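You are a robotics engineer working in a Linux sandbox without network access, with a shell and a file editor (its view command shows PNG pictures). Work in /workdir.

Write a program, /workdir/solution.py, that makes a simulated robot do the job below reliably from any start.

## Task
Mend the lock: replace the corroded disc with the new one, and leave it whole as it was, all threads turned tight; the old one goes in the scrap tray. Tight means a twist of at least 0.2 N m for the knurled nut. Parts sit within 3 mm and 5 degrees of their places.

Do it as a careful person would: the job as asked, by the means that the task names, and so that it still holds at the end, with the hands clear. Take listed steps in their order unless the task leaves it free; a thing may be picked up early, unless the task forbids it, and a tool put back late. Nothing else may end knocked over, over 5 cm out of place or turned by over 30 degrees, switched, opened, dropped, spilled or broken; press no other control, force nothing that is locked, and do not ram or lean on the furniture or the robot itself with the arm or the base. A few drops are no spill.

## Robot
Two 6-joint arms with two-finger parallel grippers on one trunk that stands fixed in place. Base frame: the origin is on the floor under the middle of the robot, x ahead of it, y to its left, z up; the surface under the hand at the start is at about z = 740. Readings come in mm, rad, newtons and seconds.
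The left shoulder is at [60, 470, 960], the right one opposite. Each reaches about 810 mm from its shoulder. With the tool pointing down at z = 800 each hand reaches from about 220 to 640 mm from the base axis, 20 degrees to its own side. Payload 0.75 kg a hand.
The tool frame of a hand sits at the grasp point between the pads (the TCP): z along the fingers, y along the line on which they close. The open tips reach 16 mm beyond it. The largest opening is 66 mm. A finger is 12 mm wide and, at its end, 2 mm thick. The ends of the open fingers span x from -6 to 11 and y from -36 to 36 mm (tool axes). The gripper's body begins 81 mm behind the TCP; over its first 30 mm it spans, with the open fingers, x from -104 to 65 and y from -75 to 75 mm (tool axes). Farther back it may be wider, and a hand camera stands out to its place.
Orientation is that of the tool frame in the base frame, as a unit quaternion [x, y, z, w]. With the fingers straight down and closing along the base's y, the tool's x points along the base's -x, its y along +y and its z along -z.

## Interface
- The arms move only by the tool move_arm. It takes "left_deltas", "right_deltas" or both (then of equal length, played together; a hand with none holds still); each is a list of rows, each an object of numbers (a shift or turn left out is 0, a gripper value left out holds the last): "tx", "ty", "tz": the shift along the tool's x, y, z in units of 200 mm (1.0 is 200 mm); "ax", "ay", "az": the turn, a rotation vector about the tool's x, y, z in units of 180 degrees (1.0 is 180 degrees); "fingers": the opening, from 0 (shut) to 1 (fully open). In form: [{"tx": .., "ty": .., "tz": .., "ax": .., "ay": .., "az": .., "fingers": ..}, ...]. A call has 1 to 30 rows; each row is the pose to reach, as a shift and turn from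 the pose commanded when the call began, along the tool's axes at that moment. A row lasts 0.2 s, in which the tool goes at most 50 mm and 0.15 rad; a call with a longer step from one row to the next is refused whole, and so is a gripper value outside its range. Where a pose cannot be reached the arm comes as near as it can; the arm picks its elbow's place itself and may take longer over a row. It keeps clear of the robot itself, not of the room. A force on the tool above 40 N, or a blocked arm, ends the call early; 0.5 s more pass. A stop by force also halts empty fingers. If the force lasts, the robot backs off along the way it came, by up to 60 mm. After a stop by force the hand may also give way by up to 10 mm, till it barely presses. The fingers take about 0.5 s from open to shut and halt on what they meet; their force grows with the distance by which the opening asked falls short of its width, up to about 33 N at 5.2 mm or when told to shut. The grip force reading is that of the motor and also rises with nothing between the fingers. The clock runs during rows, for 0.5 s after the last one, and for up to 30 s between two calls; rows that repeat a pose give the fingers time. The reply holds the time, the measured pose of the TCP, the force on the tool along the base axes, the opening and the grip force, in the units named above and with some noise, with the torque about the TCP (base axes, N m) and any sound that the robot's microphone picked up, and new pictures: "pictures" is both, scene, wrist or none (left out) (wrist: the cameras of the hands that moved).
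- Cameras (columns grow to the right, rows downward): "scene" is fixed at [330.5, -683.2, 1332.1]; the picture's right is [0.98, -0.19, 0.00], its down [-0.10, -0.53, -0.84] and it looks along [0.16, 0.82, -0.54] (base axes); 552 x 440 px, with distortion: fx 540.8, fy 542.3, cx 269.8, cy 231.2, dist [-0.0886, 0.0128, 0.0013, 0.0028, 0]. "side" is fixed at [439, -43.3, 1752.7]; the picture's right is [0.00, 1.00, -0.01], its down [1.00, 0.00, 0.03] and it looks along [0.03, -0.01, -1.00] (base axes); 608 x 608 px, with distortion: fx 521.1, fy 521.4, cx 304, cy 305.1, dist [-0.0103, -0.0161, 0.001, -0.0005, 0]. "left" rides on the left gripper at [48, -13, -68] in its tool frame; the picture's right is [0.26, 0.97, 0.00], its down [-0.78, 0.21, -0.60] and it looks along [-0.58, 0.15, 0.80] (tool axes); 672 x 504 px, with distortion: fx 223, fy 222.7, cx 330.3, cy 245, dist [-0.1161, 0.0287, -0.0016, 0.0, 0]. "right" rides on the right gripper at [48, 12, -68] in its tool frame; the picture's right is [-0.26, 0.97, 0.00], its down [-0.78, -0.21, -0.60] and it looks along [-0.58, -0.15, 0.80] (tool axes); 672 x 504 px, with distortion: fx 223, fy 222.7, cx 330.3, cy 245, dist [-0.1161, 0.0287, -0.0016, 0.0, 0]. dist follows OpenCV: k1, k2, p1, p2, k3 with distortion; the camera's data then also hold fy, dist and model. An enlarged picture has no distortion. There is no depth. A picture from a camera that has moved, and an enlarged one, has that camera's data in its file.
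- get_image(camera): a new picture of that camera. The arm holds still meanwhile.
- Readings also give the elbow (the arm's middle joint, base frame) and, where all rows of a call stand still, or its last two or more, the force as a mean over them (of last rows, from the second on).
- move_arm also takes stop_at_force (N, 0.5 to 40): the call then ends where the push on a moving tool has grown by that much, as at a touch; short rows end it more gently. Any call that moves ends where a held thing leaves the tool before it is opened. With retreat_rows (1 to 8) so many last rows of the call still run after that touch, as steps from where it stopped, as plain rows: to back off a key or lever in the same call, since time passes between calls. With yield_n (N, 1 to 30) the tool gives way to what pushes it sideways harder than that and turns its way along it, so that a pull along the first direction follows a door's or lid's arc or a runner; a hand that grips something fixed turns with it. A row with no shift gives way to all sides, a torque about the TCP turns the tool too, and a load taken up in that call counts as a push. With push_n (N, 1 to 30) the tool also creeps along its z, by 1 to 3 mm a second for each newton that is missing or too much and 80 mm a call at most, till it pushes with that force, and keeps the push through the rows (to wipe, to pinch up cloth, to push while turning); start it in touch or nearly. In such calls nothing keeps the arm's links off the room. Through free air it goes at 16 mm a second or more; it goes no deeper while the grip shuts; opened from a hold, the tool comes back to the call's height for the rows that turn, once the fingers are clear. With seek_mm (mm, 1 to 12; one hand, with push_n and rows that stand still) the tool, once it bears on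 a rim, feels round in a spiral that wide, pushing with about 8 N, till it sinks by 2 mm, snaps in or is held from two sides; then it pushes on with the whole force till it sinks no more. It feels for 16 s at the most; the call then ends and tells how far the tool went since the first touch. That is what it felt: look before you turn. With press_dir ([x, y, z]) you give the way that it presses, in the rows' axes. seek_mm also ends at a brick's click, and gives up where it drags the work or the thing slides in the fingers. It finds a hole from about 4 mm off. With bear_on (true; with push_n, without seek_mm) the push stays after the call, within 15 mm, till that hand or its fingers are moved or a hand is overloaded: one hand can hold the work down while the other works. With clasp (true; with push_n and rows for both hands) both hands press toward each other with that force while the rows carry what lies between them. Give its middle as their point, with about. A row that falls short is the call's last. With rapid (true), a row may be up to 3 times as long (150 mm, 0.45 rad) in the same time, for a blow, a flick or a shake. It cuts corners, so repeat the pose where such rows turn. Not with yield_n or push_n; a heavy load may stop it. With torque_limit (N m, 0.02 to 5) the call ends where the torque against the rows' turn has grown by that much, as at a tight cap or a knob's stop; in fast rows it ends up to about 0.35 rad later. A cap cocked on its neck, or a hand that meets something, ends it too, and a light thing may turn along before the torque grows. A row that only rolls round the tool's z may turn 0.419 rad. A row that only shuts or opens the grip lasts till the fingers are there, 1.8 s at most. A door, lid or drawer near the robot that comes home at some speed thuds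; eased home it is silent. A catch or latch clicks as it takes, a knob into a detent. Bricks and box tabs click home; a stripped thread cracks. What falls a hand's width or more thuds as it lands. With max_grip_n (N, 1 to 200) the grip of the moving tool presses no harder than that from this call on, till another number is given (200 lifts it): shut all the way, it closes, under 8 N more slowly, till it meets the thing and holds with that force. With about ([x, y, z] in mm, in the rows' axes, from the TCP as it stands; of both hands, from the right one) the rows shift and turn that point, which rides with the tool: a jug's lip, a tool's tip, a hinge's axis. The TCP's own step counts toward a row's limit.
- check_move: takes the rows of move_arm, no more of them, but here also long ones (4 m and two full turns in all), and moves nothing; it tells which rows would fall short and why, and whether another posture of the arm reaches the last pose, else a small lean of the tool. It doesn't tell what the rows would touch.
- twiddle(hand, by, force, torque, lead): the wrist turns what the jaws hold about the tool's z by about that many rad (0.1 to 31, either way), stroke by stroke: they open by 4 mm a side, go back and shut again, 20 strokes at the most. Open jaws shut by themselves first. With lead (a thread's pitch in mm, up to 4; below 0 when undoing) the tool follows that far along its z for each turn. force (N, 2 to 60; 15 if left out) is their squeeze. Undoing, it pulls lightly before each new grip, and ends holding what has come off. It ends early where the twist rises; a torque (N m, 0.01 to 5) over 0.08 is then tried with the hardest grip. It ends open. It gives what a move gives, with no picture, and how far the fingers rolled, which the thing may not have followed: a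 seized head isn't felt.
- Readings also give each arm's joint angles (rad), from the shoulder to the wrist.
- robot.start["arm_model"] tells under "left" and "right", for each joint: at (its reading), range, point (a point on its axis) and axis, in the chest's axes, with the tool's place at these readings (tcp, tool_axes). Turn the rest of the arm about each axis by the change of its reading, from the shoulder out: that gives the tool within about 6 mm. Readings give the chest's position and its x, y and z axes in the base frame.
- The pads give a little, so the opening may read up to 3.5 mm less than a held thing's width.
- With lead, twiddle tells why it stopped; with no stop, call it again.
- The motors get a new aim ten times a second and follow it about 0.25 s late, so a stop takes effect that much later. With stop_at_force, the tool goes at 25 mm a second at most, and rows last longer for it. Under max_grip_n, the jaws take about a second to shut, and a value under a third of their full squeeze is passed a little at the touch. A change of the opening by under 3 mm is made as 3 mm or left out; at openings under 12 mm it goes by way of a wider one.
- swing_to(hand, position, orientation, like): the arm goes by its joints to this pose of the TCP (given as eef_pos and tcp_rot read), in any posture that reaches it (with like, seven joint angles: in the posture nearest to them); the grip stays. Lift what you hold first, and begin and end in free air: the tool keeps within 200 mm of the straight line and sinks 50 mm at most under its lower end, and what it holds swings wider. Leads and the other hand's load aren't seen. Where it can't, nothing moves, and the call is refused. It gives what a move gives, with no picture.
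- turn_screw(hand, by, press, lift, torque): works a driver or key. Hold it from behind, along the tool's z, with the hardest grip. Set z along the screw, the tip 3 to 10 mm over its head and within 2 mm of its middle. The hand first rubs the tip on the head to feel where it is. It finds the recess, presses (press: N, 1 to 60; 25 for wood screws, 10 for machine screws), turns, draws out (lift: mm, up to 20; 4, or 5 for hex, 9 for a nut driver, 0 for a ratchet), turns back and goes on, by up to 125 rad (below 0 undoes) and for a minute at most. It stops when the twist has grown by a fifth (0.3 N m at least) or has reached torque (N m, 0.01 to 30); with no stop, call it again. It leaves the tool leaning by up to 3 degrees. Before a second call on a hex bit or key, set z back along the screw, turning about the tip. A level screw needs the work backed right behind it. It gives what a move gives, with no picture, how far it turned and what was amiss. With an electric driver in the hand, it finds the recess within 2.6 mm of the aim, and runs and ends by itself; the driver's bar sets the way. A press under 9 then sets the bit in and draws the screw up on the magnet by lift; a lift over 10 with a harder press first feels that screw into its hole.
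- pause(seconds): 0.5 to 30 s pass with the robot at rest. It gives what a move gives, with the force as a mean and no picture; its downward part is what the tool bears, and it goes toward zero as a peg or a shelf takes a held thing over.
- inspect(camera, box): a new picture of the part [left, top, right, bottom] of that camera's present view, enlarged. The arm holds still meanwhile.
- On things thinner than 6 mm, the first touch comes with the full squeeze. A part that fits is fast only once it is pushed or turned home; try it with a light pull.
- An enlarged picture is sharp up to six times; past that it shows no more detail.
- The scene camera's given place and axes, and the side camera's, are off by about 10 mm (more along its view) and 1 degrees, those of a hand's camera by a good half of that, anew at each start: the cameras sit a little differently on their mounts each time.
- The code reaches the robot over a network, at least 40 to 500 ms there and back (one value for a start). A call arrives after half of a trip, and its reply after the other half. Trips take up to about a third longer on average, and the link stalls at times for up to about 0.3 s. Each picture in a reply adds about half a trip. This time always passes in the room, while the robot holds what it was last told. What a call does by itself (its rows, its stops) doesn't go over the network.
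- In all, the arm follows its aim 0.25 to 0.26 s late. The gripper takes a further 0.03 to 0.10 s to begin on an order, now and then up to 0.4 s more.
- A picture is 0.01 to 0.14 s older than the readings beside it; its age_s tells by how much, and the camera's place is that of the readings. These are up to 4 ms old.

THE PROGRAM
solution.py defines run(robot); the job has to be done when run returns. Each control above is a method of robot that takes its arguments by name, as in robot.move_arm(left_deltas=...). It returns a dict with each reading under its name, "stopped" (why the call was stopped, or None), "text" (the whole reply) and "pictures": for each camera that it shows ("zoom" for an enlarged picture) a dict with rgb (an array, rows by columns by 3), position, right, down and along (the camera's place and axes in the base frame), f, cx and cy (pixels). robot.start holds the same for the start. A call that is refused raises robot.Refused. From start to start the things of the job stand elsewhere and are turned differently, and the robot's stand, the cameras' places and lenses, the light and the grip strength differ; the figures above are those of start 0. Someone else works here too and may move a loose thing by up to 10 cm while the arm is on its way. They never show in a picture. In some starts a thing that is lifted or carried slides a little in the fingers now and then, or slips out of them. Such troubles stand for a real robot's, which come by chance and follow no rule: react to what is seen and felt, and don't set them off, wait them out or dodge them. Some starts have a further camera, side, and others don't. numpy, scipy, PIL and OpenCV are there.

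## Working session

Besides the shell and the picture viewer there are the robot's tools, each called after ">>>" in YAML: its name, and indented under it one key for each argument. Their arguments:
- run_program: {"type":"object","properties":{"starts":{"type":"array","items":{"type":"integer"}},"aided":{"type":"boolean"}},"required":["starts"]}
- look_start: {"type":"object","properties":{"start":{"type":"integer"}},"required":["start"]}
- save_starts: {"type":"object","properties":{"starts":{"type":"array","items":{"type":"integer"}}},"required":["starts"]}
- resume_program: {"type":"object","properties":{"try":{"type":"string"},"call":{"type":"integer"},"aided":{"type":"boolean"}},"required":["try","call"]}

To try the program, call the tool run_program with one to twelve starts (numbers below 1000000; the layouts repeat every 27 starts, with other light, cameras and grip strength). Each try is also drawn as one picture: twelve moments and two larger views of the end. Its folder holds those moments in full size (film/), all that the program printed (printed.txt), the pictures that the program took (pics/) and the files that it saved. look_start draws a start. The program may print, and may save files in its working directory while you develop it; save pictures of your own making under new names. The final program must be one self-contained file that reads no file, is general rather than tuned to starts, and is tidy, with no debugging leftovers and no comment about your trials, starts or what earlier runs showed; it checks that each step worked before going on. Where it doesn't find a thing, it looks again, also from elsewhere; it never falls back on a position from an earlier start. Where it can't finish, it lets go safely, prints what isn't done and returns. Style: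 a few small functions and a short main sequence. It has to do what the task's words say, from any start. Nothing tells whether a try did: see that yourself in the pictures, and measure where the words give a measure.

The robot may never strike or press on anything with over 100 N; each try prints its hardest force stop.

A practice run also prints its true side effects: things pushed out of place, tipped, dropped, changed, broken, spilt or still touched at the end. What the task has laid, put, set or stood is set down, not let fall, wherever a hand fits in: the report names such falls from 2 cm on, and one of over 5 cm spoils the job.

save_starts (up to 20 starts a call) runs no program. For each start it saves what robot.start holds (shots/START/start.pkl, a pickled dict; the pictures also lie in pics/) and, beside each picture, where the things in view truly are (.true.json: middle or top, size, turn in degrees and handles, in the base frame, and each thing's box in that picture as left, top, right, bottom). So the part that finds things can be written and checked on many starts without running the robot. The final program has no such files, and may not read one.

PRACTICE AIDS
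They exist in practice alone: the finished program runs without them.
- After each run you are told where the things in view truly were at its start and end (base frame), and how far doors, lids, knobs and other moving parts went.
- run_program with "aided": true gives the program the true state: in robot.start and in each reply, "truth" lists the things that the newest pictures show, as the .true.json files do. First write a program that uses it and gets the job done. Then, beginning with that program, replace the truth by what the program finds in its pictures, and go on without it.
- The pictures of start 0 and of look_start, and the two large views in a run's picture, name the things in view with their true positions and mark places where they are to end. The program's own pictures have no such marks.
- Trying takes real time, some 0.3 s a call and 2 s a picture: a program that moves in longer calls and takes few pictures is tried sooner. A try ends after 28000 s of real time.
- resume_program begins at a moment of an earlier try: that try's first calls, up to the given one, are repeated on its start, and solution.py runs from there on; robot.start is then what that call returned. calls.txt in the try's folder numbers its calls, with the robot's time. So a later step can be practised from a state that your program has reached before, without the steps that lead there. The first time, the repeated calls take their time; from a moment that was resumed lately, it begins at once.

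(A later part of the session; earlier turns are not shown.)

```bash
cd /workdir; cat src/job.py
```

```text
TIGHT, PITCH = 0.4, 1.0
# Half the roll of the hand in a stroke; a stroke takes the nut from one of its flats to another.
HALF_STROKES = (1.19, 0.8, 0.4)
# Shifts (mm, mm, rad) by which a part is tried on its pin again where it has caught on the tip.
DITHERS = [(0, 0, 0)] * 3 + [(1.2 * np.cos(a), 1.2 * np.sin(a), 0.008 * np.sin(2.5 * a)) for a in np.arange(6) * 2.4]


def close_on(hand, part):
    hand.grip(0)
    if not part.kind.width - 5.5 < hand.opening < part.kind.width + 1.5:
        part.fallen = True
        raise Trouble(f"the fingers did not close on the {part.kind.name}")
    hand.part, hand.load = part, inverse(hand.now) @ part.place
    hand.load[1, 3] = 0


def let_go(hand, rise=22):
    opening, hand.part = hand.part.kind.opening, None
    hand.grip(opening)
    hand.move(raised(hand.now, rise + 8), pace=8, free=False)
    hand.move(raised(hand.now, -6), pace=8)


def lift(bench, hand):
    """Lifts what the hand has taken straight up, and sees that it has come along."""
    hand.move(raised(hand.now, 32), pace=5, free=False)
    bench.rise(hand)
    hand.part.fitted = False
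    hand.see_load()


def set_down(hand, place):
    part, goal = hand.part, place @ inverse(hand.load)
    hand.move(raised(goal, 7), pace=12)
    hand.lower(raised(goal, -14))
    lies = hand.now @ hand.load
    part.place = upright((*lies[:2, 3], place[2, 3]), yaw_of(lies))
    SAY('set down', part.kind.name, gap(place, lies)[:3], hand.force)  # DEV
    let_go(hand)


def park(bench, hand):
    """Sets what the hand holds down on the table, where that is seen to be bare."""
    for _ in range(4):
        place = bench.parking_place(hand)
        bench.travel(hand, place @ inverse(hand.load))
        near = distances(place) < hand.part.kind.proper.size[0] + 18
        taken = near & (cv2.medianBlur(votes([bench.chart(hand)], *BARE), 5) < 0)
        if taken.sum() < 12:
            return set_down(hand, place)
        SAY('TAKEN', taken.sum())  # DEV
        bench.bare &= ~taken
    raise Trouble(f"there is no bare place for the {hand.part.kind.name}")


def table_grasp(bench, part):
    """The hand and the grasp for a loose part, and whether they are as wanted or merely get hold of it."""
    obstacles, options = bench.obstacles(part), []
    yaws = np.arange(0, 360, 15) if part.kind.righted and not part.kind.oblong else [0]
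    for yaw, (hand, grasp) in itertools.product(yaws, bench.wanted(part)):
        place = part.place @ upright((0, 0, 0), np.radians(yaw))
        options.append((bench.effort(hand, place @ grasp, part.kind.opening, obstacles), place, hand, grasp))
    effort, place, hand, grasp = min(options, key=lambda option: option[0])
    if effort < 8:
        part.place = place
        return hand, grasp, True
    return *bench.best_grasp(part.kind, part.place, bench.hands, obstacles=obstacles), False


def land_on(bench, hand, part, grasp):
    """Brings the open fingers down round a loose part, measuring it on the way. Tells whether they got there."""
    bench.travel(hand, part.place @ grasp, part.kind.opening)
    for height, reach in ((60, 16), (28, 8), (28, 8), (28, 8)):
        hand.move(raised(part.place @ grasp, height))
        if not bench.examine(hand, part, part.place, reach):
            bench.search(part)
            return False
        goal = part.place @ grasp
        off = gap(hand.now, goal)
        if abs(off[5]) > 0.2 or np.isinf(bench.effort(hand, goal, part.kind.opening, bench.obstacles(part))):
            return False
        if height < 30 and np.linalg.norm(off[:2]) < 3.5:
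            hand.move(raised(goal, 1), pace=7)
            hand.lower(goal)
            SAY('landed', gap(goal, hand.now)[:3])  # DEV
            if np.linalg.norm(gap(hand.now, goal)[:3]) < 4:
                return True
    return False


def pick_up(bench, part):
    """Takes a loose part, following it where it has moved. Returns the hand, and the grasp if that is as wanted."""
    if part.fallen:
        bench.search(part)
    for _ in range(6):
        hand, grasp, wanted = table_grasp(bench, part)
        if land_on(bench, hand, part, grasp):
            close_on(hand, part)
            lift(bench, hand)
            return hand, grasp if wanted else None
    raise Trouble(f"the {part.kind.name} can't be taken")


def fetch(bench, part):
    """Gets a loose part into the hand that puts it on; rights it or sets it down anew where that is needed."""
    for _ in range(8):
        hand, grasp = pick_up(bench, part)
        kind = part.kind
        if grasp is not None and kind.righted is None:
            part.fallen = False
            return hand
        if grasp is not None:
            tumbled = pose(UP * kind.size[2] / 2, turn([0, TUMBLE, 0])) @ pose(-UP * kind.righted.size[2] / 2)
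            part.kind, hand.load = kind.righted, inverse(grasp) @ tumbled
        park(bench, hand)
    raise Trouble(f"the {part.kind.name} can't be taken the right way")


def on_seat(bench, hand, part):
    """Looks from close above whether a part is on its pin, and measures it."""
    bench.sight(hand, part)
    last = gap(bench.seat(part), part.place)
    part.place = bench.seat(part) @ upright(UP * np.clip(last[2], 0, part.kind.rest), last[5])
    return bench.examine(hand, part, part.place, 6) and np.linalg.norm(gap(bench.seat(part), part.place)[:2]) < 4


def grip_on_lock(bench, part):
    """Takes hold of a part on its pin. Returns the hand, or None where the part is not there."""
    hand, grasp = bench.fitting(part)
    goal = bench.seat(part) @ grasp
    bench.travel(hand, goal, part.kind.opening)
    bench.sight(hand, part, rough=True)
    hand.move(raised(goal, 24), pace=12)
    if not on_seat(bench, hand, part):
        part.fitted, part.fallen = False, True
        return None
    goal = raised(goal, max(0, gap(bench.seat(part), part.place)[2]))
    for attempt in range(3):
        if attempt:
            hand.move(raised(goal, 24), pace=8, free=False)
        hand.move(raised(goal, 1), pace=7)
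        bench.sight(hand, part)
        if np.linalg.norm(gap(hand.now, goal)[:2]) < 2.2 and hand.now[2, 3] > goal[2, 3] - 3:
            break
    hand.lower(goal)
    SAY('landed', gap(goal, hand.now)[:3])  # DEV
    part.error, part.fallen = hand.error, False
    close_on(hand, part)
    return hand


def off_seat(bench, hand):
    """How far the held part is from its seat, as seen. The cover hides the lock, so there the joints tell."""
    if hand.part.kind is not COVER:
        bench.sight(hand, hand.part)
    if not hand.see_load():
        raise Trouble(f"the {hand.part.kind.name} does not lie in the fingers as it should")
    off = gap(bench.seat(hand.part), hand.now @ hand.load)
    SAY('off seat', off[:3], np.degrees(off[3:]), hand.force, TRUTH(hand))  # DEV
    return off


def nut_pose(bench, height, roll):
    return bench.seat(bench.nut) @ upright(UP * height, roll) @ bench.fitting(bench.nut)[1]


def strokes(bench, hand, height, way):
    """Sets the open fingers round the nut again and again; gives the pose to turn it to, and the turns made by then."""
    for half in HALF_STROKES:
        if np.isfinite([hand.strain(nut_pose(bench, 0, roll)) for roll in (-half, half)]).all():
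            break
    else:
        raise Trouble("the hand can't turn the nut")
    aside = np.zeros(3)
    for count in itertools.count(1):
        hand.grip(NUT.opening)
        hand.move(nut_pose(bench, height, -way * half), spin=0.22, rapid=True)
        height = np.clip(height + way * half / np.pi * PITCH, 0, NUT.rest)
        end = pose(aside) @ nut_pose(bench, height, way * half)
        yield raised(end, -0.7), count * half / np.pi
        aside = np.clip(aside + 0.5 * gap(end, hand.now)[:3], -5, 5)
        SAY('stroke', round(height, 1), gap(end, hand.now)[:3], aside, hand.opening, hand.torque[2], TRUTH(hand))  # DEV


def spin(hand, end, force=200):
    hand.grip(0, force)
    hand.move(end, spin=0.2, rapid=True, free=False)


def unscrew(bench, hand):
    """Undoes the nut till it comes along with the hand."""
    height = max(gap(bench.seat(bench.nut), bench.nut.place)[2] - 1.5, 0)
    for _ in range(5):
        for end, turns in strokes(bench, hand, height, 1):
            spin(hand, end)
            if turns * PITCH > max(NUT.rest - height + 0.2, 0.6):
                break
        hand.grip(NUT.opening)
        hand.move(nut_pose(bench, NUT.rest, -0.5), spin=0.22, rapid=True)
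        spin(hand, nut_pose(bench, NUT.rest - 0.7, 0))
        bench.nut.place = raised(bench.seat(bench.nut), NUT.rest)
        hand.load = inverse(hand.now) @ bench.nut.place
        height = np.clip(off_seat(bench, hand)[2], 0, NUT.rest)
        easy, held = hand.aim, hand.now
        hand.move(raised(held, 11), pace=4, free=False)
        SAY('trial lift', gap(held, hand.now)[:3], hand.force)  # DEV
        if hand.force[2] > -9:
            return
        hand.send(np.linspace(hand.aim, easy, 4)[1:])
    raise Trouble("the nut does not come off")


def tighten(hand, end):
    """Turns the nut on with the hardest grip, a little at a time. Tells whether it has become tight."""
    hand.grip(0)
    twists = [0.0, 0.0]
    for aim in hand.aims_along(hand.course([end], 5, 0.045)):
        hand.send([aim])
        twists.append(hand.torque[2])
        SAY('tighten', hand.torque[2], round((hand.aim - hand.joints)[5] * 1e3), hand.opening, TRUTH(hand))  # DEV
        if (twists[-1] > TIGHT and twists[-2] > 0.15) or min(twists[-3:]) > 0.7 * TIGHT:
            hand.send([np.r_[hand.aim[:5], hand.joints[5]]])
            return True
    return False


def screw_down(bench, hand):
    """Runs the nut down its thread with a light grip, and the last of the way slowly, till it is tight."""
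    for end, turns in strokes(bench, hand, NUT.rest, -1):
        if turns * PITCH < NUT.rest - 0.3:
            spin(hand, end, 8)
        elif tighten(hand, end):
            return
        elif turns * PITCH > NUT.rest + 2.5:
            raise Trouble("the nut does not run down tight")


def press_home(hand):
    """Presses a knob down harder and harder till it snaps in. Tells whether it did."""
    easy = hand.aim
    for _ in range(12):
        hand.push_down(5)
        SAY('press', hand.force, 'snap' in hand.text)  # DEV
        snapped = "snap" in hand.text
        if snapped or hand.force[2] > 31:
            break
    hand.send(np.linspace(hand.aim, easy, 4)[1:])
    return snapped


def slide_on(bench, hand):
    """Lowers the held part over its pin as far as it goes by itself."""
    part, kind, aside = hand.part, hand.part.kind, np.zeros(3)

    def goal(height, shift=(0, 0, 0)):
        return pose(aside) @ bench.seat(part) @ upright((*shift[:2], height), shift[2]) @ inverse(hand.load)

    for shift in DITHERS:
        hand.move(goal(kind.catch + 26), pace=8, free=False)
        hand.move(goal(kind.catch + 16), pace=8)
        off_seat(bench, hand)
        hand.move(goal(kind.catch + 3, shift), pace=4)
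        SAY('hover', gap(goal(kind.catch + 3, shift), hand.now)[:3], hand.force)  # DEV
        hand.lower(goal(kind.rest - 5))
        off = off_seat(bench, hand)
        if off[2] < kind.rest + 2.5:
            part.fitted, part.place = True, hand.now @ hand.load
            return
        aside[:2] = np.clip(aside[:2] - 0.4 * (off[:2] - carried(bench.lock, shift)[:2] + bench.lock[:2, 3]), -1.5, 1.5)
    raise Trouble(f"the {kind.name} does not go on its pin")


def take_off(bench, part):
    """Gets a part off the lock, or from where it has fallen. Returns the hand that holds it."""
    hand = grip_on_lock(bench, part) if part.fitted else None
    if hand is None:
        return fetch(bench, part)
    if part.kind is NUT:
        unscrew(bench, hand)
    lift(bench, hand)
    return hand


def set_aside(bench, part):
    park(bench, take_off(bench, part))


def put_on(bench, part):
    """Puts a part on the lock, makes it fast, and sees that it sits as it should."""
    if part.fitted:
        set_aside(bench, part)
    hand = fetch(bench, part)
    bench.travel(hand, bench.seat(part) @ inverse(hand.load))
    if part.kind is COVER:
        hand.error = part.error
    else:
        bench.sight(hand, part, rough=True)
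    slide_on(bench, hand)
    if part.kind is NUT:
        screw_down(bench, hand)
    snapped = part.kind is KNOB and press_home(hand)
    let_go(hand)
    there = on_seat(bench, hand, part)
    off = gap(bench.seat(part), part.place)
    SAY('CHECK', part.kind.name, there, off[:3], np.degrees(off[5]).round(1), snapped)  # DEV
    loose = part.kind is KNOB and not snapped and off[2] > 0.6
    if not there or loose or off[2] > 2 or (part.kind.key is not None and abs(off[5]) > np.radians(3.5)):
        raise Trouble(f"the {part.kind.name} does not sit right")


def tell_discs(bench):
    """Tells the corroded disc from the sound ones: it is green."""
    middle = bench.discs[1]
    hand, grasp = bench.fitting(middle)
    bench.travel(hand, raised(bench.seat(middle) @ grasp, 80), DISC.opening)
    bench.sight(hand, middle, rough=True)
    view = hand.look(carried(bench.seat(middle), block(25, 70, 0, 12)))
    greens = []
    for part in bench.discs:
        points = carried(inverse(hand.eye) @ bench.seat(part), drum((11, 9)))
        clear = ~hidden(points, hand.fingers())
        colours = view.sample(view.pixels(points)[None])[0, clear]
        greens.append(np.median(np.log(colours[:, 1] / colours[:, 0])) if clear.sum() > 8 else -1)
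    SAY('greens', np.array(greens))  # DEV
    if max(greens) < np.median(greens) + 0.15:
        raise Trouble("none of the discs looks corroded")
    bench.old_disc = bench.discs[np.argmax(greens)]
    bench.old_disc.kind, bench.old_disc.fitting, bench.new_disc.offset = OLD_DISC, None, bench.old_disc.offset


def scrap(bench):
    """Lays the corroded disc in the middle of the tray."""
    part, tray = bench.old_disc, bench.tray
    hand = take_off(bench, part)
    for _ in range(5):
        places = [raised(tray.place, TRAY_FLOOR) @ upright((0, 0, 0), yaw) for yaw in np.radians(np.arange(0, 360, 10))]
        efforts = [bench.effort(hand, place @ inverse(hand.load), DISC.opening, bench.obstacles(tray)) for place in places]
        if np.isinf(min(efforts)):
            raise Trouble(f"the {hand.side} hand does not reach the tray")
        place = places[np.argmin(efforts)]
        bench.travel(hand, raised(place @ inverse(hand.load), 120))
        if not bench.pick_out(tray, [bench.chart(hand)], 0.3):
            bench.search(tray)
        elif np.linalg.norm(gap(place, tray.place)[:2]) < 20:
            break
    else:
        raise Trouble("the tray does not stay in view")
    place[:2, 3] = tray.place[:2, 3]
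    set_down(hand, place)
    bench.rise(hand)
    if not bench.pick_out(part, [bench.chart(hand)], 0.6, ["red"]) or np.linalg.norm(gap(place, part.place)[:2]) > 40:
        raise Trouble("the corroded disc is not in the tray")


def recover(bench):
    """After a step has gone wrong: leaves every part on the lock or the table, and the hands empty and clear."""
    for hand in bench.hands:
        part = hand.part
        if part is not None:
            if not part.fitted and not hand.holding:
                lies = hand.now @ hand.load
                part.kind, part.fallen = part.kind.proper, True
                part.fitted = np.linalg.norm(gap(bench.seat(part), lies)[:2]) < 12
                part.place = upright((*lies[:2, 3], bench.table + part.fitted * part.offset[2]), yaw_of(lies))
            if part.fitted or not hand.holding:
                hand.part = None
        if hand is bench.busy or hand.adrift:
            if hand.part is None:
                hand.grip(max(hand.opening + 8, DISC.opening))
            hand.move(raised(bench.aloft(hand.now), 20 * hand.adrift), pace=10, free=False)
            if hand.adrift:
                hand.swing(hand.easy_aim(hand.joints))
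            if hand.part is not None:
                park(bench, hand)


def persist(bench, step, *things):
    """Tries a step several times. Returns None once it has worked, or else what went wrong last."""
    trouble = None
    for _ in range(6):
        try:
            if trouble is not None:
                recover(bench)
            step(bench, *things)
            return None
        except Trouble as error:
            trouble = error
            SAY('TROUBLE', error)  # DEV
    return trouble


def leave(bench):
    recover(bench)
    for hand in bench.hands:
        bench.rest(hand)


def run(robot):
    bench = Bench(robot)
    steps = [("ready the hands", Bench.wake), ("find the lock, the tray and the new disc", Bench.survey),
             *[(f"take off knob {k + 1}", set_aside, knob) for k, knob in enumerate(bench.knobs)],
             ("take off the nut", set_aside, bench.nut), ("take off the cover", set_aside, bench.cover),
             ("find the corroded disc", tell_discs), ("lay the corroded disc in the tray", scrap),
             ("put on the new disc", put_on, bench.new_disc), ("put on the cover", put_on, bench.cover),
             ("screw the nut tight", put_on, bench.nut),
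             *[(f"press on knob {k + 1}", put_on, knob) for k, knob in enumerate(bench.knobs)]]
    for count, (_, step, *things) in enumerate(steps):
        if STEP(bench, count, steps): continue  # DEV
        trouble = persist(bench, step, *things)
        if trouble is not None:
            print(f"Gave up: {trouble}. Not done: " + "; ".join(name for name, *_ in steps[count:]) + ".")
            break
    else:
        print("The lock is mended.")
    trouble = persist(bench, leave)
    if trouble is not None:
        print(f"Not done: take the hands away ({trouble}).")
```

```bash
cd /workdir; cat src/bench.py
```

```text
TABLE_GUESS = 740.0
CRUISE = 96.0
PLINTH = Solid([(x, y, z) for x in (-200, 196) for y in (-650, 650) for z in (700, 860)])
# Places of the left hand (fingertips, heading, lean); those of the right one mirror them.
HOME = (310, 240, 740)
RESTS = (((290, 390, 880), 0.0, 0.0), ((260, 260, 900), -0.6, 0.0), ((330, 470, 900), 0.3, 0.0))
LOOKOUTS = (((430, 130, 1030), -0.3, 0.2), ((330, 210, 1030), -0.3, 0.0))
MORE_LOOKOUTS = (((480, 330, 1030), 0.0, 0.25), ((360, 50, 1030), -0.5, 0.1), ((300, 420, 1030), 0.0, 0.0))
LEANS = np.r_[-0.4:-0.05:0.1, 0.1:0.66:0.05]
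# A toppled part is taken with one of these headings and leans, and set down with the hand tipped by TUMBLE.
TUMBLING, TUMBLE = ((0.0, -0.66), (np.pi, 0.84)), 1.5


def station(hand, place, heading, lean):
    side = 1 if hand.side == "left" else -1
    return leaning(np.multiply(place, (1, side, 1)), side * heading, lean)


class Thing:
    """A loose thing, or a part of the lock with its seat there. Fitted means on its pin; fallen, that it may lie any way."""

    def __init__(self, kind, *offset):
        self.kind, self.offset, self.fitted = kind, np.array(offset, float), bool(offset)
        self.place = self.fitting = self.error = None
        self.fallen = False


class Bench:
    """What is known of the table, the lock and the hands, and the ways to find it out."""

    def __init__(self, robot):
        self.hands = [Hand(robot, side) for side in ("left", "right")]
        self.knobs = [Thing(KNOB, 0, y, KNOB_SEAT) for y in SPINDLES]
        self.discs = [Thing(DISC, 0, y, DISC_SEAT) for y in SPINDLES]
        self.nut, self.cover = Thing(NUT, 0, STUD, NUT_SEAT), Thing(COVER, 0, 0, COVER_SEAT)
        self.new_disc, self.tray = Thing(NEW_DISC), Thing(TRAY)
        self.old_disc = self.lock = self.bare = self.busy = None
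        self.table = TABLE_GUESS

    def things(self):
        return [*self.knobs, *self.discs, self.nut, self.cover, self.new_disc, self.tray]

    def at_rest(self, but=None):
        held = [but] + [hand.part for hand in self.hands]
        return [thing for thing in self.things() if thing.place is not None and thing not in held]

    def seat(self, part):
        return self.lock @ pose(part.offset)

    def lock_solids(self, but=None):
        """The lock as it shows now."""
        shut = self.cover.fitted and but is not self.cover
        solids = [WOOD, SHUT] if shut else [WOOD, PLATE, FENCE]
        for y in SPINDLES:
            solids += placed(PIN, pose((0, y, 0)))
        for part in [*self.knobs, self.nut] if shut else [*self.discs, self.new_disc]:
            if part.fitted and part is not but:
                solids += placed(part.kind.body[:3], pose(part.offset))
        return solids

    def obstacles(self, but=None):
        """Plain solids round all that stands on the table, in the room's frame."""
        things = [placed([thing.kind.bulk()], thing.place)[0] for thing in self.at_rest(but)]
        return [PLINTH] + placed(LOCK_BULK, self.lock) + things

    def relief(self):
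        """For each cell: the height at which a loose thing would lie there."""
        heights = np.full(CELLS.shape[:2], self.table)
        for solid in placed([WOOD, SHUT if self.cover.fitted else PLATE], self.lock):
            heights[covered([solid])] = solid.top
        return heights

    def aloft(self, goal):
        """A pose raised to the height for travel, which is greater with the cover, as that may hang askew."""
        height = CRUISE + 35 * any(hand.part is self.cover for hand in self.hands)
        return raised(goal, max(0.0, self.table + height - goal[2, 3]))

    def rise(self, hand, pace=15):
        if hand.now[2, 3] < self.aloft(hand.now)[2, 3] - 8:
            hand.move(self.aloft(hand.now), pace=pace, free=False)

    def travel(self, hand, goal, opening=None):
        """Takes the hand, high over all things, to above this pose; the other hand makes way."""
        if self.busy not in (None, hand):
            self.rest(self.busy)
        self.busy = hand
        self.rise(hand)
        start, end = hand.now, self.aloft(goal)
        roll = hand.twist(end) - hand.twist(start) + yaw_of(hand.swivel(start).T @ hand.swivel(end))
        halfway = pose((start[:3, 3] + end[:3, 3]) / 2, turn(UP * roll / 2) @ start[:3, :3])
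        hand.move(*[halfway] * int(abs(roll) > 2), end, opening=opening, pace=25 if hand.part else 35, spin=0.12)
        hand.swing(hand.aim)

    def rest(self, hand):
        self.travel(hand, station(hand, *RESTS[0]))
        self.busy = None

    def wake(self):
        """Brings the hands to rest and has each camera find its fingers."""
        for hand in self.hands:
            for rest in RESTS:
                hand.swing(hand.easy_aim(hand.joints_for(station(hand, *rest), hand.joints)))
                if hand.find_fingers():
                    break
            else:
                raise Trouble(f"the {hand.side} camera does not see its fingers")

    def lock_in_view(self, hand, view):
        """The hand's pose in the frame of the whole lock, or None where that does not show."""
        guesses = list(knob_rows(chart(view, hand.eye, hand.fingers(), self.table + 60), self.table))
        for guess in guesses:
            close = hand.look(carried(guess, block(60, 160, 0, 68)))
            seen, share = fit(close, inverse(hand.eye) @ guess, matcher(close, self.lock_solids(), hand.fingers()),
                              [20] * 3 + [0.08] * 3, (20, 14, 10, 6, 4, 3), (0, 0, 50))
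            SAY('lock in view', hand.side, round(share, 2))  # DEV
            if share > 0.7:
                return inverse(seen) @ hand.mount
        return None

    def survey(self):
        """Looks over the table with both hands: finds the lock, the bare table, the tray and the new disc."""
        pictures, sightings = [], {}
        for hand in self.hands:
            for count, lookout in enumerate(LOOKOUTS + MORE_LOOKOUTS):
                if count >= len(LOOKOUTS) and hand in sightings:
                    break
                self.travel(hand, station(hand, *lookout))
                pictures.append((hand, hand.read, hand.look()))
                found = None if hand in sightings else self.lock_in_view(hand, pictures[-1][2])
                if found is not None:
                    sightings[hand] = (hand.read, found)
        if not sightings:
            raise Trouble("the lock is not to be seen")
        probes = [(0, -60, 0), (0, 0, 0), (0, 60, 0)]
        self.lock = levelled(*(np.vstack([carried(pair[k], probes) for pair in sightings.values()]) for k in (1, 0)))
        self.table = self.lock[2, 3]
        for hand, (read, found) in sightings.items():
            hand.correct(self.lock @ found, read)
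        charts = [chart(view, hand.truly(read) @ inverse(hand.mount), hand.fingers(), self.relief() + 8)
                  for hand, read, view in pictures]
        self.bare = cv2.medianBlur(votes(charts, *BARE), 5) > 0
        for part in self.things():
            if part.fitted:
                part.place = self.seat(part)
            elif not self.pick_out(part, charts, 0.5):
                self.search(part)
        SAY('lock', self.lock[:3, 3], np.degrees(yaw_of(self.lock)), 'disc', self.new_disc.place[:3, 3], 'tray', self.tray.place[:3, 3])  # DEV

    def chart(self, hand):
        return chart(hand.look(), hand.eye, hand.in_the_way(), self.relief() + 8)

    def candidates(self, thing, charts, least, ground=BARE):
        """The places where these charts seem to show a thing, the likeliest first."""
        kind, last, heights = thing.kind.proper, thing.place, self.relief()
        merits, yaws = np.swapaxes([likeness(names, kind, ground) for names in charts], 0, 1)
        handicap = np.zeros(CELLS.shape[:2]) if last is None else distances(last) / 1000
        for other in self.at_rest(thing):
            handicap += 9 * (distances(other.place) < 18) * (other.kind.colours == kind.colours)
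        for _ in range(5):
            best = np.unravel_index((merits - handicap).argmax(), merits.shape)
            SAY('candidate', kind.name, round(merits[best], 2), CELLS[best[1:]], 'was', None if last is None else last[:2, 3])  # DEV
            if merits[best] < least:
                return
            yaw = 0.0 if last is None else yaw_of(last)
            yaw += kind.oblong * wrapped(2 * (yaws[best] - yaw)) / 2
            place = upright((*CELLS[best[1:]], heights[best[1:]]), yaw)
            yield place
            handicap += 9 * (distances(place) < 25)

    def pick_out(self, thing, charts, least, ground=BARE):
        """Goes by the colours alone to find a thing on these charts; tells whether it is there."""
        place = next(self.candidates(thing, charts, least, ground), None)
        if place is not None:
            thing.place = place
        return place is not None

    def lookouts(self, near):
        """Hands and their poses from which to look for a thing: over this place, then all over the table."""
        hands = sorted(self.hands, key=lambda hand: np.linalg.norm(hand.shoulder - near))
        way = (np.maximum(near, (300, -np.inf, 0)) - hands[0].shoulder)[:2]
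        over = hands[0].shoulder[:2] + unit(way) * np.clip(np.linalg.norm(way), 260, 470)
        yield hands[0], leaning((*over, self.table + 240), np.arctan2(way[1], way[0]), 0)
        for lookouts, hand in itertools.product((LOOKOUTS, MORE_LOOKOUTS), hands):
            for lookout in lookouts:
                yield hand, station(hand, *lookout)

    def search(self, thing):
        """Looks for a thing from one lookout after another, and closely at whatever might be it."""
        for hand, lookout in self.lookouts((self.lock if thing.place is None else thing.place)[:3, 3]):
            self.travel(hand, lookout)
            charts = [self.chart(hand)]
            if (self.pick_out(thing, charts, 0.5) if thing is self.tray else
                    any(self.examine(hand, thing, place, 14, thing.fallen) for place in self.candidates(thing, charts, 0.1))):
                return
        thing.fallen = True
        raise Trouble(f"the {thing.kind.name} is not to be seen")

    def sight(self, hand, part, rough=False):
        """Corrects the hand's idea of where it is, from a picture of the lock round this part's seat."""
        pivot = (0, part.offset[1], 60)
        view = hand.look(np.vstack([carried(self.lock @ pose(pivot), block(45, 60, -30, 8)),
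                                    carried(hand.now, block(18, 18, -8))]))
        solids, others = self.lock_solids(hand.part), hand.in_the_way()
        match = matcher(view, [WOOD_BULK] + solids[1:], others, 50 if SHUT in solids else None)
        start = inverse(hand.eye) @ self.lock
        for reach in (0, 12, 24)[rough:]:
            shifts = lattice((reach, reach, 0.7 * reach), max(1.5, reach / 10))
            seen, _ = best_shift(view, start, outline(solids, start, others), shifts, 4)
            seen, share = (fit(view, seen, match, [10] * 3 + [0.06] * 3, (14, 10, 6, 4, 3), pivot) if reach
                           else fit(view, seen, match, [3] * 3 + [0.015] * 3, (10, 6, 4, 3), pivot))
            NOTE_SIGHT(self, hand, view, seen, share, match, reach)  # DEV
            if share > 0.5:
                return hand.correct(self.lock @ inverse(seen) @ hand.mount, hand.read)
        raise Trouble("the lock does not look as it should")

    def examine(self, hand, part, place, reach, any_way=False):
        """Measures how a part lies, from an enlarged picture of this place; tells whether it is there."""
        half = np.minimum(part.kind.proper.size[:2], 45 if reach <= 8 else np.inf) + reach + 5
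        view = hand.look(carried(place, block(*half, 0, 30 if any_way else part.kind.size[2])))
        others = hand.fingers() + [(self.lock_solids(part), inverse(hand.eye) @ self.lock)] * (part is not self.cover)
        kind, seen, share = recognise(view, inverse(hand.eye) @ place, part.kind, others, reach, any_way)
        NOTE_PART(hand, part, kind, place, view, seen, share, others)  # DEV
        if share < 0.55:
            return False
        found = hand.eye @ seen
        part.kind, part.place = kind, upright(found[:3, 3], yaw_of(found))
        return True

    def effort(self, hand, goal, opening, obstacles):
        """How awkward and how cramped a pose of the hand is; infinite where it won't do."""
        strain = hand.strain(self.aloft(goal))
        strain = strain if np.isinf(strain) else max(strain, hand.strain(goal))
        if np.isinf(strain):
            return strain
        points = carried(goal, hull(opening))
        room = min([solid.distance(points) for solid in obstacles if solid.top > goal[2, 3]], default=np.inf)
        return strain + (max(0, 20 - room) / 7) ** 2 if room > 2 else np.inf

    def best_grasp(self, kind, place, hands, headings=(), obstacles=(), rolls=()):
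        """The hand, and its pose on a thing, with which that is easiest to take and to turn by these angles."""
        options = []
        for hand, heading, lean in itertools.product(hands, headings or kind.headings, LEANS):
            grasp = leaning((0, 0, kind.hold), np.radians(heading), lean)
            effort = self.effort(hand, place @ grasp, kind.opening, obstacles) + (lean / 0.3) ** 2 + (lean < 0)
            effort += sum(hand.strain(place @ upright((0, 0, 0), roll) @ grasp) / 4 for roll in rolls)
            options.append((effort, hand, grasp))
        effort, hand, grasp = min(options, key=lambda option: option[0])
        SAY('grasp', kind.name, hand.side, round(effort, 1), np.degrees(yaw_of(-place @ grasp)).round(), np.arccos(-grasp[2, 2]).round(2))  # DEV
        if np.isinf(effort):
            raise Trouble(f"no hand gets at the {kind.name}")
        return hand, grasp

    def fitting(self, part):
        """The hand and the grasp with which a part comes off the lock and goes to where it belongs."""
        if part.fitting is None:
            hands, rolls = self.hands, (-0.9, 0.9) if part is self.nut else ()
            if part is self.old_disc:
                hands = [min(hands, key=lambda hand: np.linalg.norm(hand.shoulder - self.tray.place[:3, 3]))]
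            part.fitting = self.best_grasp(part.kind.proper, self.seat(part), hands, part.kind.on_lock, rolls=rolls)
        return part.fitting

    def wanted(self, part):
        """The hands and grasps that get a loose part on: a quarter turn nearer upright, or to where it belongs."""
        if part.kind.righted is None:
            return [self.fitting(part)]
        middle = UP * part.kind.size[2] / 2
        return [(hand, leaning(middle, *way) @ pose((0, 0, 3))) for hand in self.hands for way in TUMBLING]

    def best_place(self, kind, uses, near):
        """The roomiest place near by where a thing suits one hand and grasp out of each of these lists, or None."""
        obstacles = self.obstacles()
        free = (self.bare & ~covered(obstacles)).astype(np.uint8)
        room = cv2.distanceTransform(free, cv2.DIST_L2, 5) * CELL - kind.proper.size[0]
        spine = np.outer(np.linspace(-1, 1, 7), (0, kind.proper.size[1] - kind.proper.size[0], 0))
        costs = distances(near) / 60 + (np.maximum(50 - room, 0) / 12) ** 2 + 99 * (room < 22)
        best = (np.inf, None)
        for cell in sorted(map(tuple, np.argwhere(costs[::6, ::6] < 99) * 6), key=costs.__getitem__):
            if costs[cell] > best[0]:
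                break
            for yaw in yaw_of(self.lock) + np.radians(np.arange(0, 360, 20)):
                place = upright((*CELLS[cell], self.table), yaw)
                under = ((carried(place, spine)[:, :2] - CELLS[0, 0]) / CELL).astype(int)
                least = room[tuple(np.clip(under, 0, np.array(room.shape) - 1).T)].min()
                cost = costs[cell] + (max(40 - least, 0) / 12) ** 2 if least >= 22 else np.inf
                for ways in uses:
                    if cost < best[0]:
                        cost += min(self.effort(hand, place @ grasp, kind.opening, obstacles) for hand, grasp in ways) / 2
                best = min(best, (cost, place), key=lambda option: option[0])
        SAY('park', kind.name, round(best[0], 1), best[1] is not None and (best[1][:3, 3], np.degrees(yaw_of(best[1])).round()))  # DEV
        return best[1]

    def parking_place(self, hand):
        """A bare place for what the hand holds, from which it can be taken as wanted if there is one."""
        held, later = [(hand, inverse(hand.load))], self.wanted(hand.part)
        home = station(later[0][0] if len(later) == 1 else hand, HOME, 0, 0)
        for uses in ([held, later], [held]):
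            place = self.best_place(hand.part.kind, uses, home)
            if place is not None:
                return place
        raise Trouble(f"there is no room for the {hand.part.kind.name}")
```

```bash
cd /workdir; cat src/geo.py src/edges.py src/marks.py
```

```text
import itertools
from dataclasses import dataclass, replace

import cv2
import numpy as np
from scipy.optimize import least_squares
from scipy.spatial import ConvexHull
from scipy.spatial.transform import Rotation

UP = np.array([0.0, 0.0, 1.0])


def pose(place=(0, 0, 0), axes=np.eye(3)):
    matrix = np.eye(4)
    matrix[:3, :3], matrix[:3, 3] = axes, place
    return matrix


def turn(vector):
    return Rotation.from_rotvec(vector).as_matrix()


def upright(place, yaw=0.0):
    return pose(place, turn(UP * yaw))


def yaw_of(matrix):
    return np.arctan2(matrix[1, 0], matrix[0, 0])


def wrapped(angle):
    return (angle + np.pi) % (2 * np.pi) - np.pi


def raised(place, height):
    return pose(UP * height) @ place


def nudge(step):
    return pose(step[:3], turn(step[3:6]))


def inverse(matrix):
    return np.linalg.inv(matrix)


def carried(matrix, points):
    return np.asarray(points, float) @ matrix[:3, :3].T + matrix[:3, 3]


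def gap(start, end):
    """Shift and turn, along the room's axes, from one pose to another."""
    twist = Rotation.from_matrix(end[:3, :3] @ start[:3, :3].T).as_rotvec()
    return np.r_[end[:3, 3] - start[:3, 3], twist]


def between(start, end, share):
    step = gap(start, end) * share
    return pose(start[:3, 3] + step[:3], turn(step[3:]) @ start[:3, :3])


def unit(vectors):
    return vectors / np.maximum(np.linalg.norm(vectors, axis=-1, keepdims=True), 1e-9)


class View:
    """A picture with its lens; points are given in the camera's frame."""

    def __init__(self, picture):
        self.rgb = np.asarray(picture["rgb"])
        self.focal = np.array([picture["f"], picture.get("fy", picture["f"])], float)
        self.centre = np.array([picture["cx"], picture["cy"]], float)
        self.dist = np.array(picture.get("dist", [0] * 5), float)
        axes = np.array([picture["right"], picture["down"], picture["along"]], float).T
        self.read = pose(picture["position"], Rotation.from_matrix(axes).as_matrix())
        self.size = np.array(self.rgb.shape[1::-1])
        self.tone = cv2.GaussianBlur(np.sqrt(self.rgb.astype(np.float32) + 8) * 16, (0, 0), 0.9)

    def pixels(self, points):
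        flat = points[..., :2] / np.maximum(points[..., 2:], 1.0)
        x, y = flat[..., 0], flat[..., 1]
        k1, k2, p1, p2, _ = self.dist
        r2 = np.minimum(x * x + y * y, 9.0)
        radial = 1 + r2 * (k1 + k2 * r2)
        bent = np.stack([x * radial + 2 * p1 * x * y + p2 * (r2 + 2 * x * x),
                         y * radial + 2 * p2 * x * y + p1 * (r2 + 2 * y * y)], -1)
        return bent * self.focal + self.centre

    def rays(self, pixels):
        pixels = np.asarray(pixels, float).reshape(-1, 2)
        rays = np.c_[(pixels - self.centre) / self.focal, np.ones(len(pixels))]
        for _ in range(20):
            rays[:, :2] += 0.8 * (pixels - self.pixels(rays * 100)) / self.focal
        return rays

    def shows(self, pixels, margin=2):
        return ((pixels > margin) & (pixels < self.size - 1 - margin)).all(-1)

    def sample(self, pixels, image=None):
        image = self.tone if image is None else image
        grid = pixels.reshape(-1, pixels.shape[-2], 2).astype(np.float32)
        found = cv2.remap(image, grid, None, cv2.INTER_LINEAR, borderMode=cv2.BORDER_REPLICATE)
        return found.reshape(pixels.shape[:-1] + image.shape[2:])


ANY, WARM, COOL, DARK, DULL = (0, 0), (1, 0), (-1, 0), (0, -1), (-1, -0.3)


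def line(start, end, spacing, cue):
    """Points along an edge: place, direction, and how the inside differs (warmth, brightness)."""
    length = np.linalg.norm(end - start)
    count = max(1, round(length / spacing))
    share = (np.arange(count)[:, None] + 0.5) / count
    return np.c_[start + share * (end - start), np.tile([*(end - start) / length, *cue], (count, 1))]


class Solid:
    """A convex body. It hides what lies behind it and, given a cue, lends its outline to a fit."""

    def __init__(self, corners, cue=None, spacing=2.0, opaque=True):
        self.corners, self.cue, self.spacing, self.opaque = np.array(corners, float), cue, spacing, opaque
        hull = ConvexHull(self.corners)
        self.planes = np.unique(hull.equations.round(6), axis=0)
        self.facets, self.top = hull.equations, self.corners[:, 2].max()
        self.seams = np.array([(a, b, *np.delete(hull.simplices[a], k))
                               for a, others in enumerate(hull.neighbors) for k, b in enumerate(others) if a < b])

    def outline(self, eye):
        facing = self.facets[:, :3] @ eye + self.facets[:, 3] > 0
        edges = [np.zeros((0, 8))]
        for _, _, i, j in self.seams[facing[self.seams[:, 0]] != facing[self.seams[:, 1]]]:
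            a, b = self.corners[i], self.corners[j]
            if np.cross(a - eye, b - eye) @ (self.corners.mean(0) - eye) < 0:
                a, b = b, a
            edges.append(line(a, b, self.spacing, self.cue))
        return np.vstack(edges)

    def distance(self, points):
        return (points @ self.planes[:, :3].T + self.planes[:, 3]).max(1).min()

    def hides(self, eye, points):
        slope = (points - eye) @ self.planes[:, :3].T
        cross = -(self.planes[:, :3] @ eye + self.planes[:, 3]) / np.where(np.abs(slope) < 1e-9, 1e-9, slope)
        enter = np.where(slope < 0, cross, 0).max(1)
        leave = np.where(slope >= 0, cross, np.inf).min(1)
        return (enter < leave) & (enter < 1 - 0.3 / np.linalg.norm(points - eye, axis=1))


def block(half_x, half_y, *levels):
    """Corners of a box; a level is a height, or a height and how far the sides are drawn in there."""
    levels = [level if np.ndim(level) else (level, 0) for level in levels]
    return [(a * (half_x - inset), b * (half_y - inset), z) for a in (-1, 1) for b in (-1, 1) for z, inset in levels]


def drum(*rings, y=0.0, count=40):
    """Corners of a turned part from its rings (radius, height)."""
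    angles = np.arange(count) * 2 * np.pi / count
    return [(r * np.cos(a), y + r * np.sin(a), z) for r, z in rings for a in angles]


def hidden(points, others):
    """Which points (camera's frame) lie behind other things, each given as (solids, pose)."""
    blocked = np.zeros(len(points), bool)
    for solids, seen in others:
        back = inverse(seen)
        for solid in solids:
            if solid.opaque:
                blocked |= solid.hides(back[:3, 3], carried(back, points))
    return blocked


def outline(solids, seen, others=()):
    """The edges of a thing that show in this pose, in the thing's frame."""
    eye = inverse(seen)[:3, 3]
    edges = []
    for solid in solids:
        if solid.cue is not None:
            own = solid.outline(eye)
            rest = [([other for other in solids if other is not solid], seen), *others]
            points = carried(seen, own[:, :3])
            edges.append(own[~hidden(points, rest) & (points[:, 2] > 10)])
    return np.vstack(edges)


def across(view, seen, edges):
    """Where edges lie in the picture, and the direction out of the thing."""
    spots = view.pixels(carried(seen, edges[:, :3]))
    along = unit(view.pixels(carried(seen, edges[:, :3] + 0.1 * edges[:, 3:6])) - spots)
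    return spots, along[:, ::-1] * [1, -1]


def agreement(inner, outer, cues):
    """From -1 to 1: how well the colours on the two sides of edges differ in the way of their cues."""
    def traits(tone):
        return np.stack([(tone[..., 0] - tone[..., 2]) / tone.sum(-1) * 25, np.log(tone.sum(-1)) * 5], -1)

    change = traits(inner) - traits(outer)
    told = np.abs(cues).sum(-1) > 0
    return np.clip(np.where(told, (change * cues).sum(-1), np.abs(change).sum(-1)), -1, 1)


def edge_offsets(view, spots, normals, cues, reach):
    """How far out from each spot the nearest edge of the right kind lies, and how clear it is."""
    steps = np.arange(-reach - 3, reach + 4.0)
    tracks = spots[:, None] + steps[None, :, None] * normals[:, None]
    sideways = normals[:, None, ::-1] * [1, -1]
    profile = sum(view.sample(tracks + k * sideways) for k in (-2.0, 0.0, 2.0)) / 3
    change = np.linalg.norm(profile[:, 3:-1] - profile[:, 1:-3], axis=2) / 2
    before, here, after = change[:, :-2], change[:, 1:-1], change[:, 2:]
    clear = np.maximum(agreement(profile[:, :-6], profile[:, 6:], cues[:, None]), 0) * np.minimum(here / 5, 1)
    clear *= (here >= before) & (here > after) & (clear > 0.15)
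    best = (clear * here ** 0.25 * np.exp(-(steps[3:-3] / reach) ** 2)).argmax(1)
    a, b, c, clear = (values[np.arange(len(spots)), best] for values in (before, here, after, clear))
    return steps[3:-3][best] + np.clip(0.5 * (a - c) / np.minimum(a - 2 * b + c, -1e-6), -0.5, 0.5), clear


def edge_matches(view, seen, edges, reach):
    """Rows of: point on the thing, pixel that it should lie on, direction in which that counts, trust."""
    spots, normals = across(view, seen, edges)
    shown = view.shows(spots, 5)
    if not shown.any():
        return np.zeros((0, 8))
    edges, spots, normals = edges[shown], spots[shown], normals[shown]
    offsets, clear = edge_offsets(view, spots, normals, edges[:, 6:], reach)
    return np.c_[edges[:, :3], spots + offsets[:, None] * normals, normals, clear]


def misses(view, seen, matches):
    return ((view.pixels(carried(seen, matches[:, :3])) - matches[:, 3:5]) * matches[:, 5:7]).sum(1)


def fit(view, start, match, leeway, reaches, pivot=(0, 0, 0)):
    """Move a thing's pose (in the camera's frame) till it lies on what match(pose, reach) finds.

    leeway says how far the start may be wrong (mm and rad, about the pivot, along the thing's axes).
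    Returns the pose and the share of the thing's features that were found where they belong.
    """
    def moved(step):
        return start @ pose(pivot) @ nudge(step) @ pose(np.negative(pivot))

    step, share, firmness = np.zeros(6), 0.0, np.array(leeway, float) ** -2
    for reach in reaches:
        matches = match(moved(step), reach)
        if len(matches) < 10:
            return start, 0.0
        miss, scale = misses(view, moved(step), matches), max(0.7, reach / 3)
        slopes = np.array([(misses(view, moved(step + probe), matches) - miss) / probe.max()
                           for probe in np.diag([1e-2] * 3 + [1e-4] * 3)]).T
        change = np.zeros(6)
        for widen in (3, 2, 1.5, 1, 1, 1, 1, 1):
            weight = matches[:, 7] / (1 + ((miss + slopes @ change) / (widen * scale)) ** 2) ** 2 / (2 * scale ** 2)
            change = -np.linalg.solve(slopes.T @ (slopes * weight[:, None]) + np.diag(firmness),
                                      slopes.T @ (weight * miss) + firmness * step)
        step = step + change
        share = np.mean((matches[:, 7] > 0) & (np.abs(misses(view, moved(step), matches)) < 1.5))
    return moved(step), share


def best_shift(view, start, edges, shifts, width):
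    """The pose, of these shifts along the thing's axes, at which its edges agree best with the picture."""
    if len(edges) < 10:
        return start, 0.0
    edges = edges[::1 + len(edges) // 200]
    _, normals = across(view, start, edges)
    spots = view.pixels(carried(start, edges[:, :3]) + (shifts @ start[:3, :3].T)[:, None])
    merit = agreement(view.sample(spots - width * normals), view.sample(spots + width * normals), edges[:, 6:])
    merit = (merit * view.shows(spots)).mean(1)
    return start @ pose(shifts[merit.argmax()]), merit.max()


def lattice(reach, spacing):
    spans = [np.arange(-(r // spacing), r // spacing + 1) * spacing for r in reach]
    return np.stack(np.meshgrid(*spans, indexing="ij"), -1).reshape(-1, 3)


SPINDLES = (72.0, 26.0, -20.0)
STUD = -74.0
NUMERALS = np.array([(x, y + spindle, area) for spindle in SPINDLES for x, y, area in
                     ((18.0, 0.15, 14.0), (6.05, -17.2, 25.5), (-14.1, -12.05, 25.8), (-16.0, 8.95, 26.2))])


def flattened(view, seen, half_x, half_y, height, scale):
    """The picture as it would look from straight above, on a level plane of the thing."""
    x, y = np.meshgrid(np.arange(-half_x, half_x, 1 / scale), np.arange(-half_y, half_y, 1 / scale), indexing="ij")
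    points = np.stack([x, y, np.full_like(x, height)], -1)
    spots = view.pixels(carried(seen, points))
    return view.sample(spots, view.rgb).astype(np.float32), points, view.shows(spots)


def numeral_matches(view, seen, height, others, reach):
    """Matches for the white numerals on the cover, whose top lies at this height."""
    flat, points, shown = flattened(view, seen, 36, 110, height, 4)
    pale = flat.min(2)
    ground = cv2.morphologyEx(pale, cv2.MORPH_OPEN, np.ones((17, 17), np.uint8))
    peak = cv2.dilate(pale, np.ones((13, 13), np.uint8))
    ink = (pale > (ground + peak) / 2) & (peak > ground + 35) & (peak > 1.5 * ground) & shown
    _, _, stats, middles = cv2.connectedComponentsWithStats(ink.astype(np.uint8))
    middles, areas = middles[1:, ::-1] / 4 + points[0, 0, :2], stats[1:, 4] / 16
    patches = carried(seen, [(x + a, y + b, height) for x, y, _ in NUMERALS for a in (-4, 0, 4) for b in (-3, 0, 3)])
    clear = (~hidden(patches, others) & view.shows(view.pixels(patches), 4)).reshape(len(NUMERALS), -1).all(1)
    offsets = middles[None] - NUMERALS[:, None, :2]
    alike = np.abs(np.log(areas[None] / NUMERALS[:, 2:])) < 0.5
    printed, found = np.nonzero(alike & clear[:, None] & (np.linalg.norm(offsets, axis=2) < reach))
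    offsets = offsets[printed, found]
    apart = np.linalg.norm(offsets[:, None] - offsets, axis=2)
    votes = np.exp(-(apart / 3) ** 2).sum(1) - np.linalg.norm(offsets, axis=1) / 50
    return np.array([(*NUMERALS[printed[k], :2], height, *view.pixels(carried(seen, [*middles[found[k]], height])),
                      *direction, 12.0)
                     for k in range(len(votes)) if apart[votes.argmax(), k] < 4
                     for direction in np.eye(2)]).reshape(-1, 8)


def finger_edges(opening):
    """The outline of both fingertips in the hand's frame, whose origin lies midway between the tips."""
    edges = []
    for side in (-1, 1):
        near, far, outer = np.array([(5, 0, 0), (-4.9, 0, 0), (5, 1.55, 0)])
        corners = [far + [-6.4, 1.66, -18], far, near, outer, outer + [3.5, 8.0, -18]]
        corners = [(corner + [0, opening / 2 + 0.1, 0]) * [1, side, 1] for corner in corners]
        edges += [line(*(corners[k], corners[k + 1])[::side], 0.8, DARK) for k in (0, 1, 3)]
    return np.vstack(edges)


FINGERS = [Solid([(x, side * y, z) for z, xs, ys in ((1, (6, -6), (-0.7, 3)), (-74, (21, -33), (3, 38)))
                  for x in xs for y in ys]) for side in (-1, 1)]


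def fingers_in_view(hand, opening):
    """The fingers as things that hide others; hand is the hand's pose in the camera's frame."""
    return [([finger], hand @ pose((0, side * opening / 2, 0))) for finger, side in zip(FINGERS, (-1, 1))]
```

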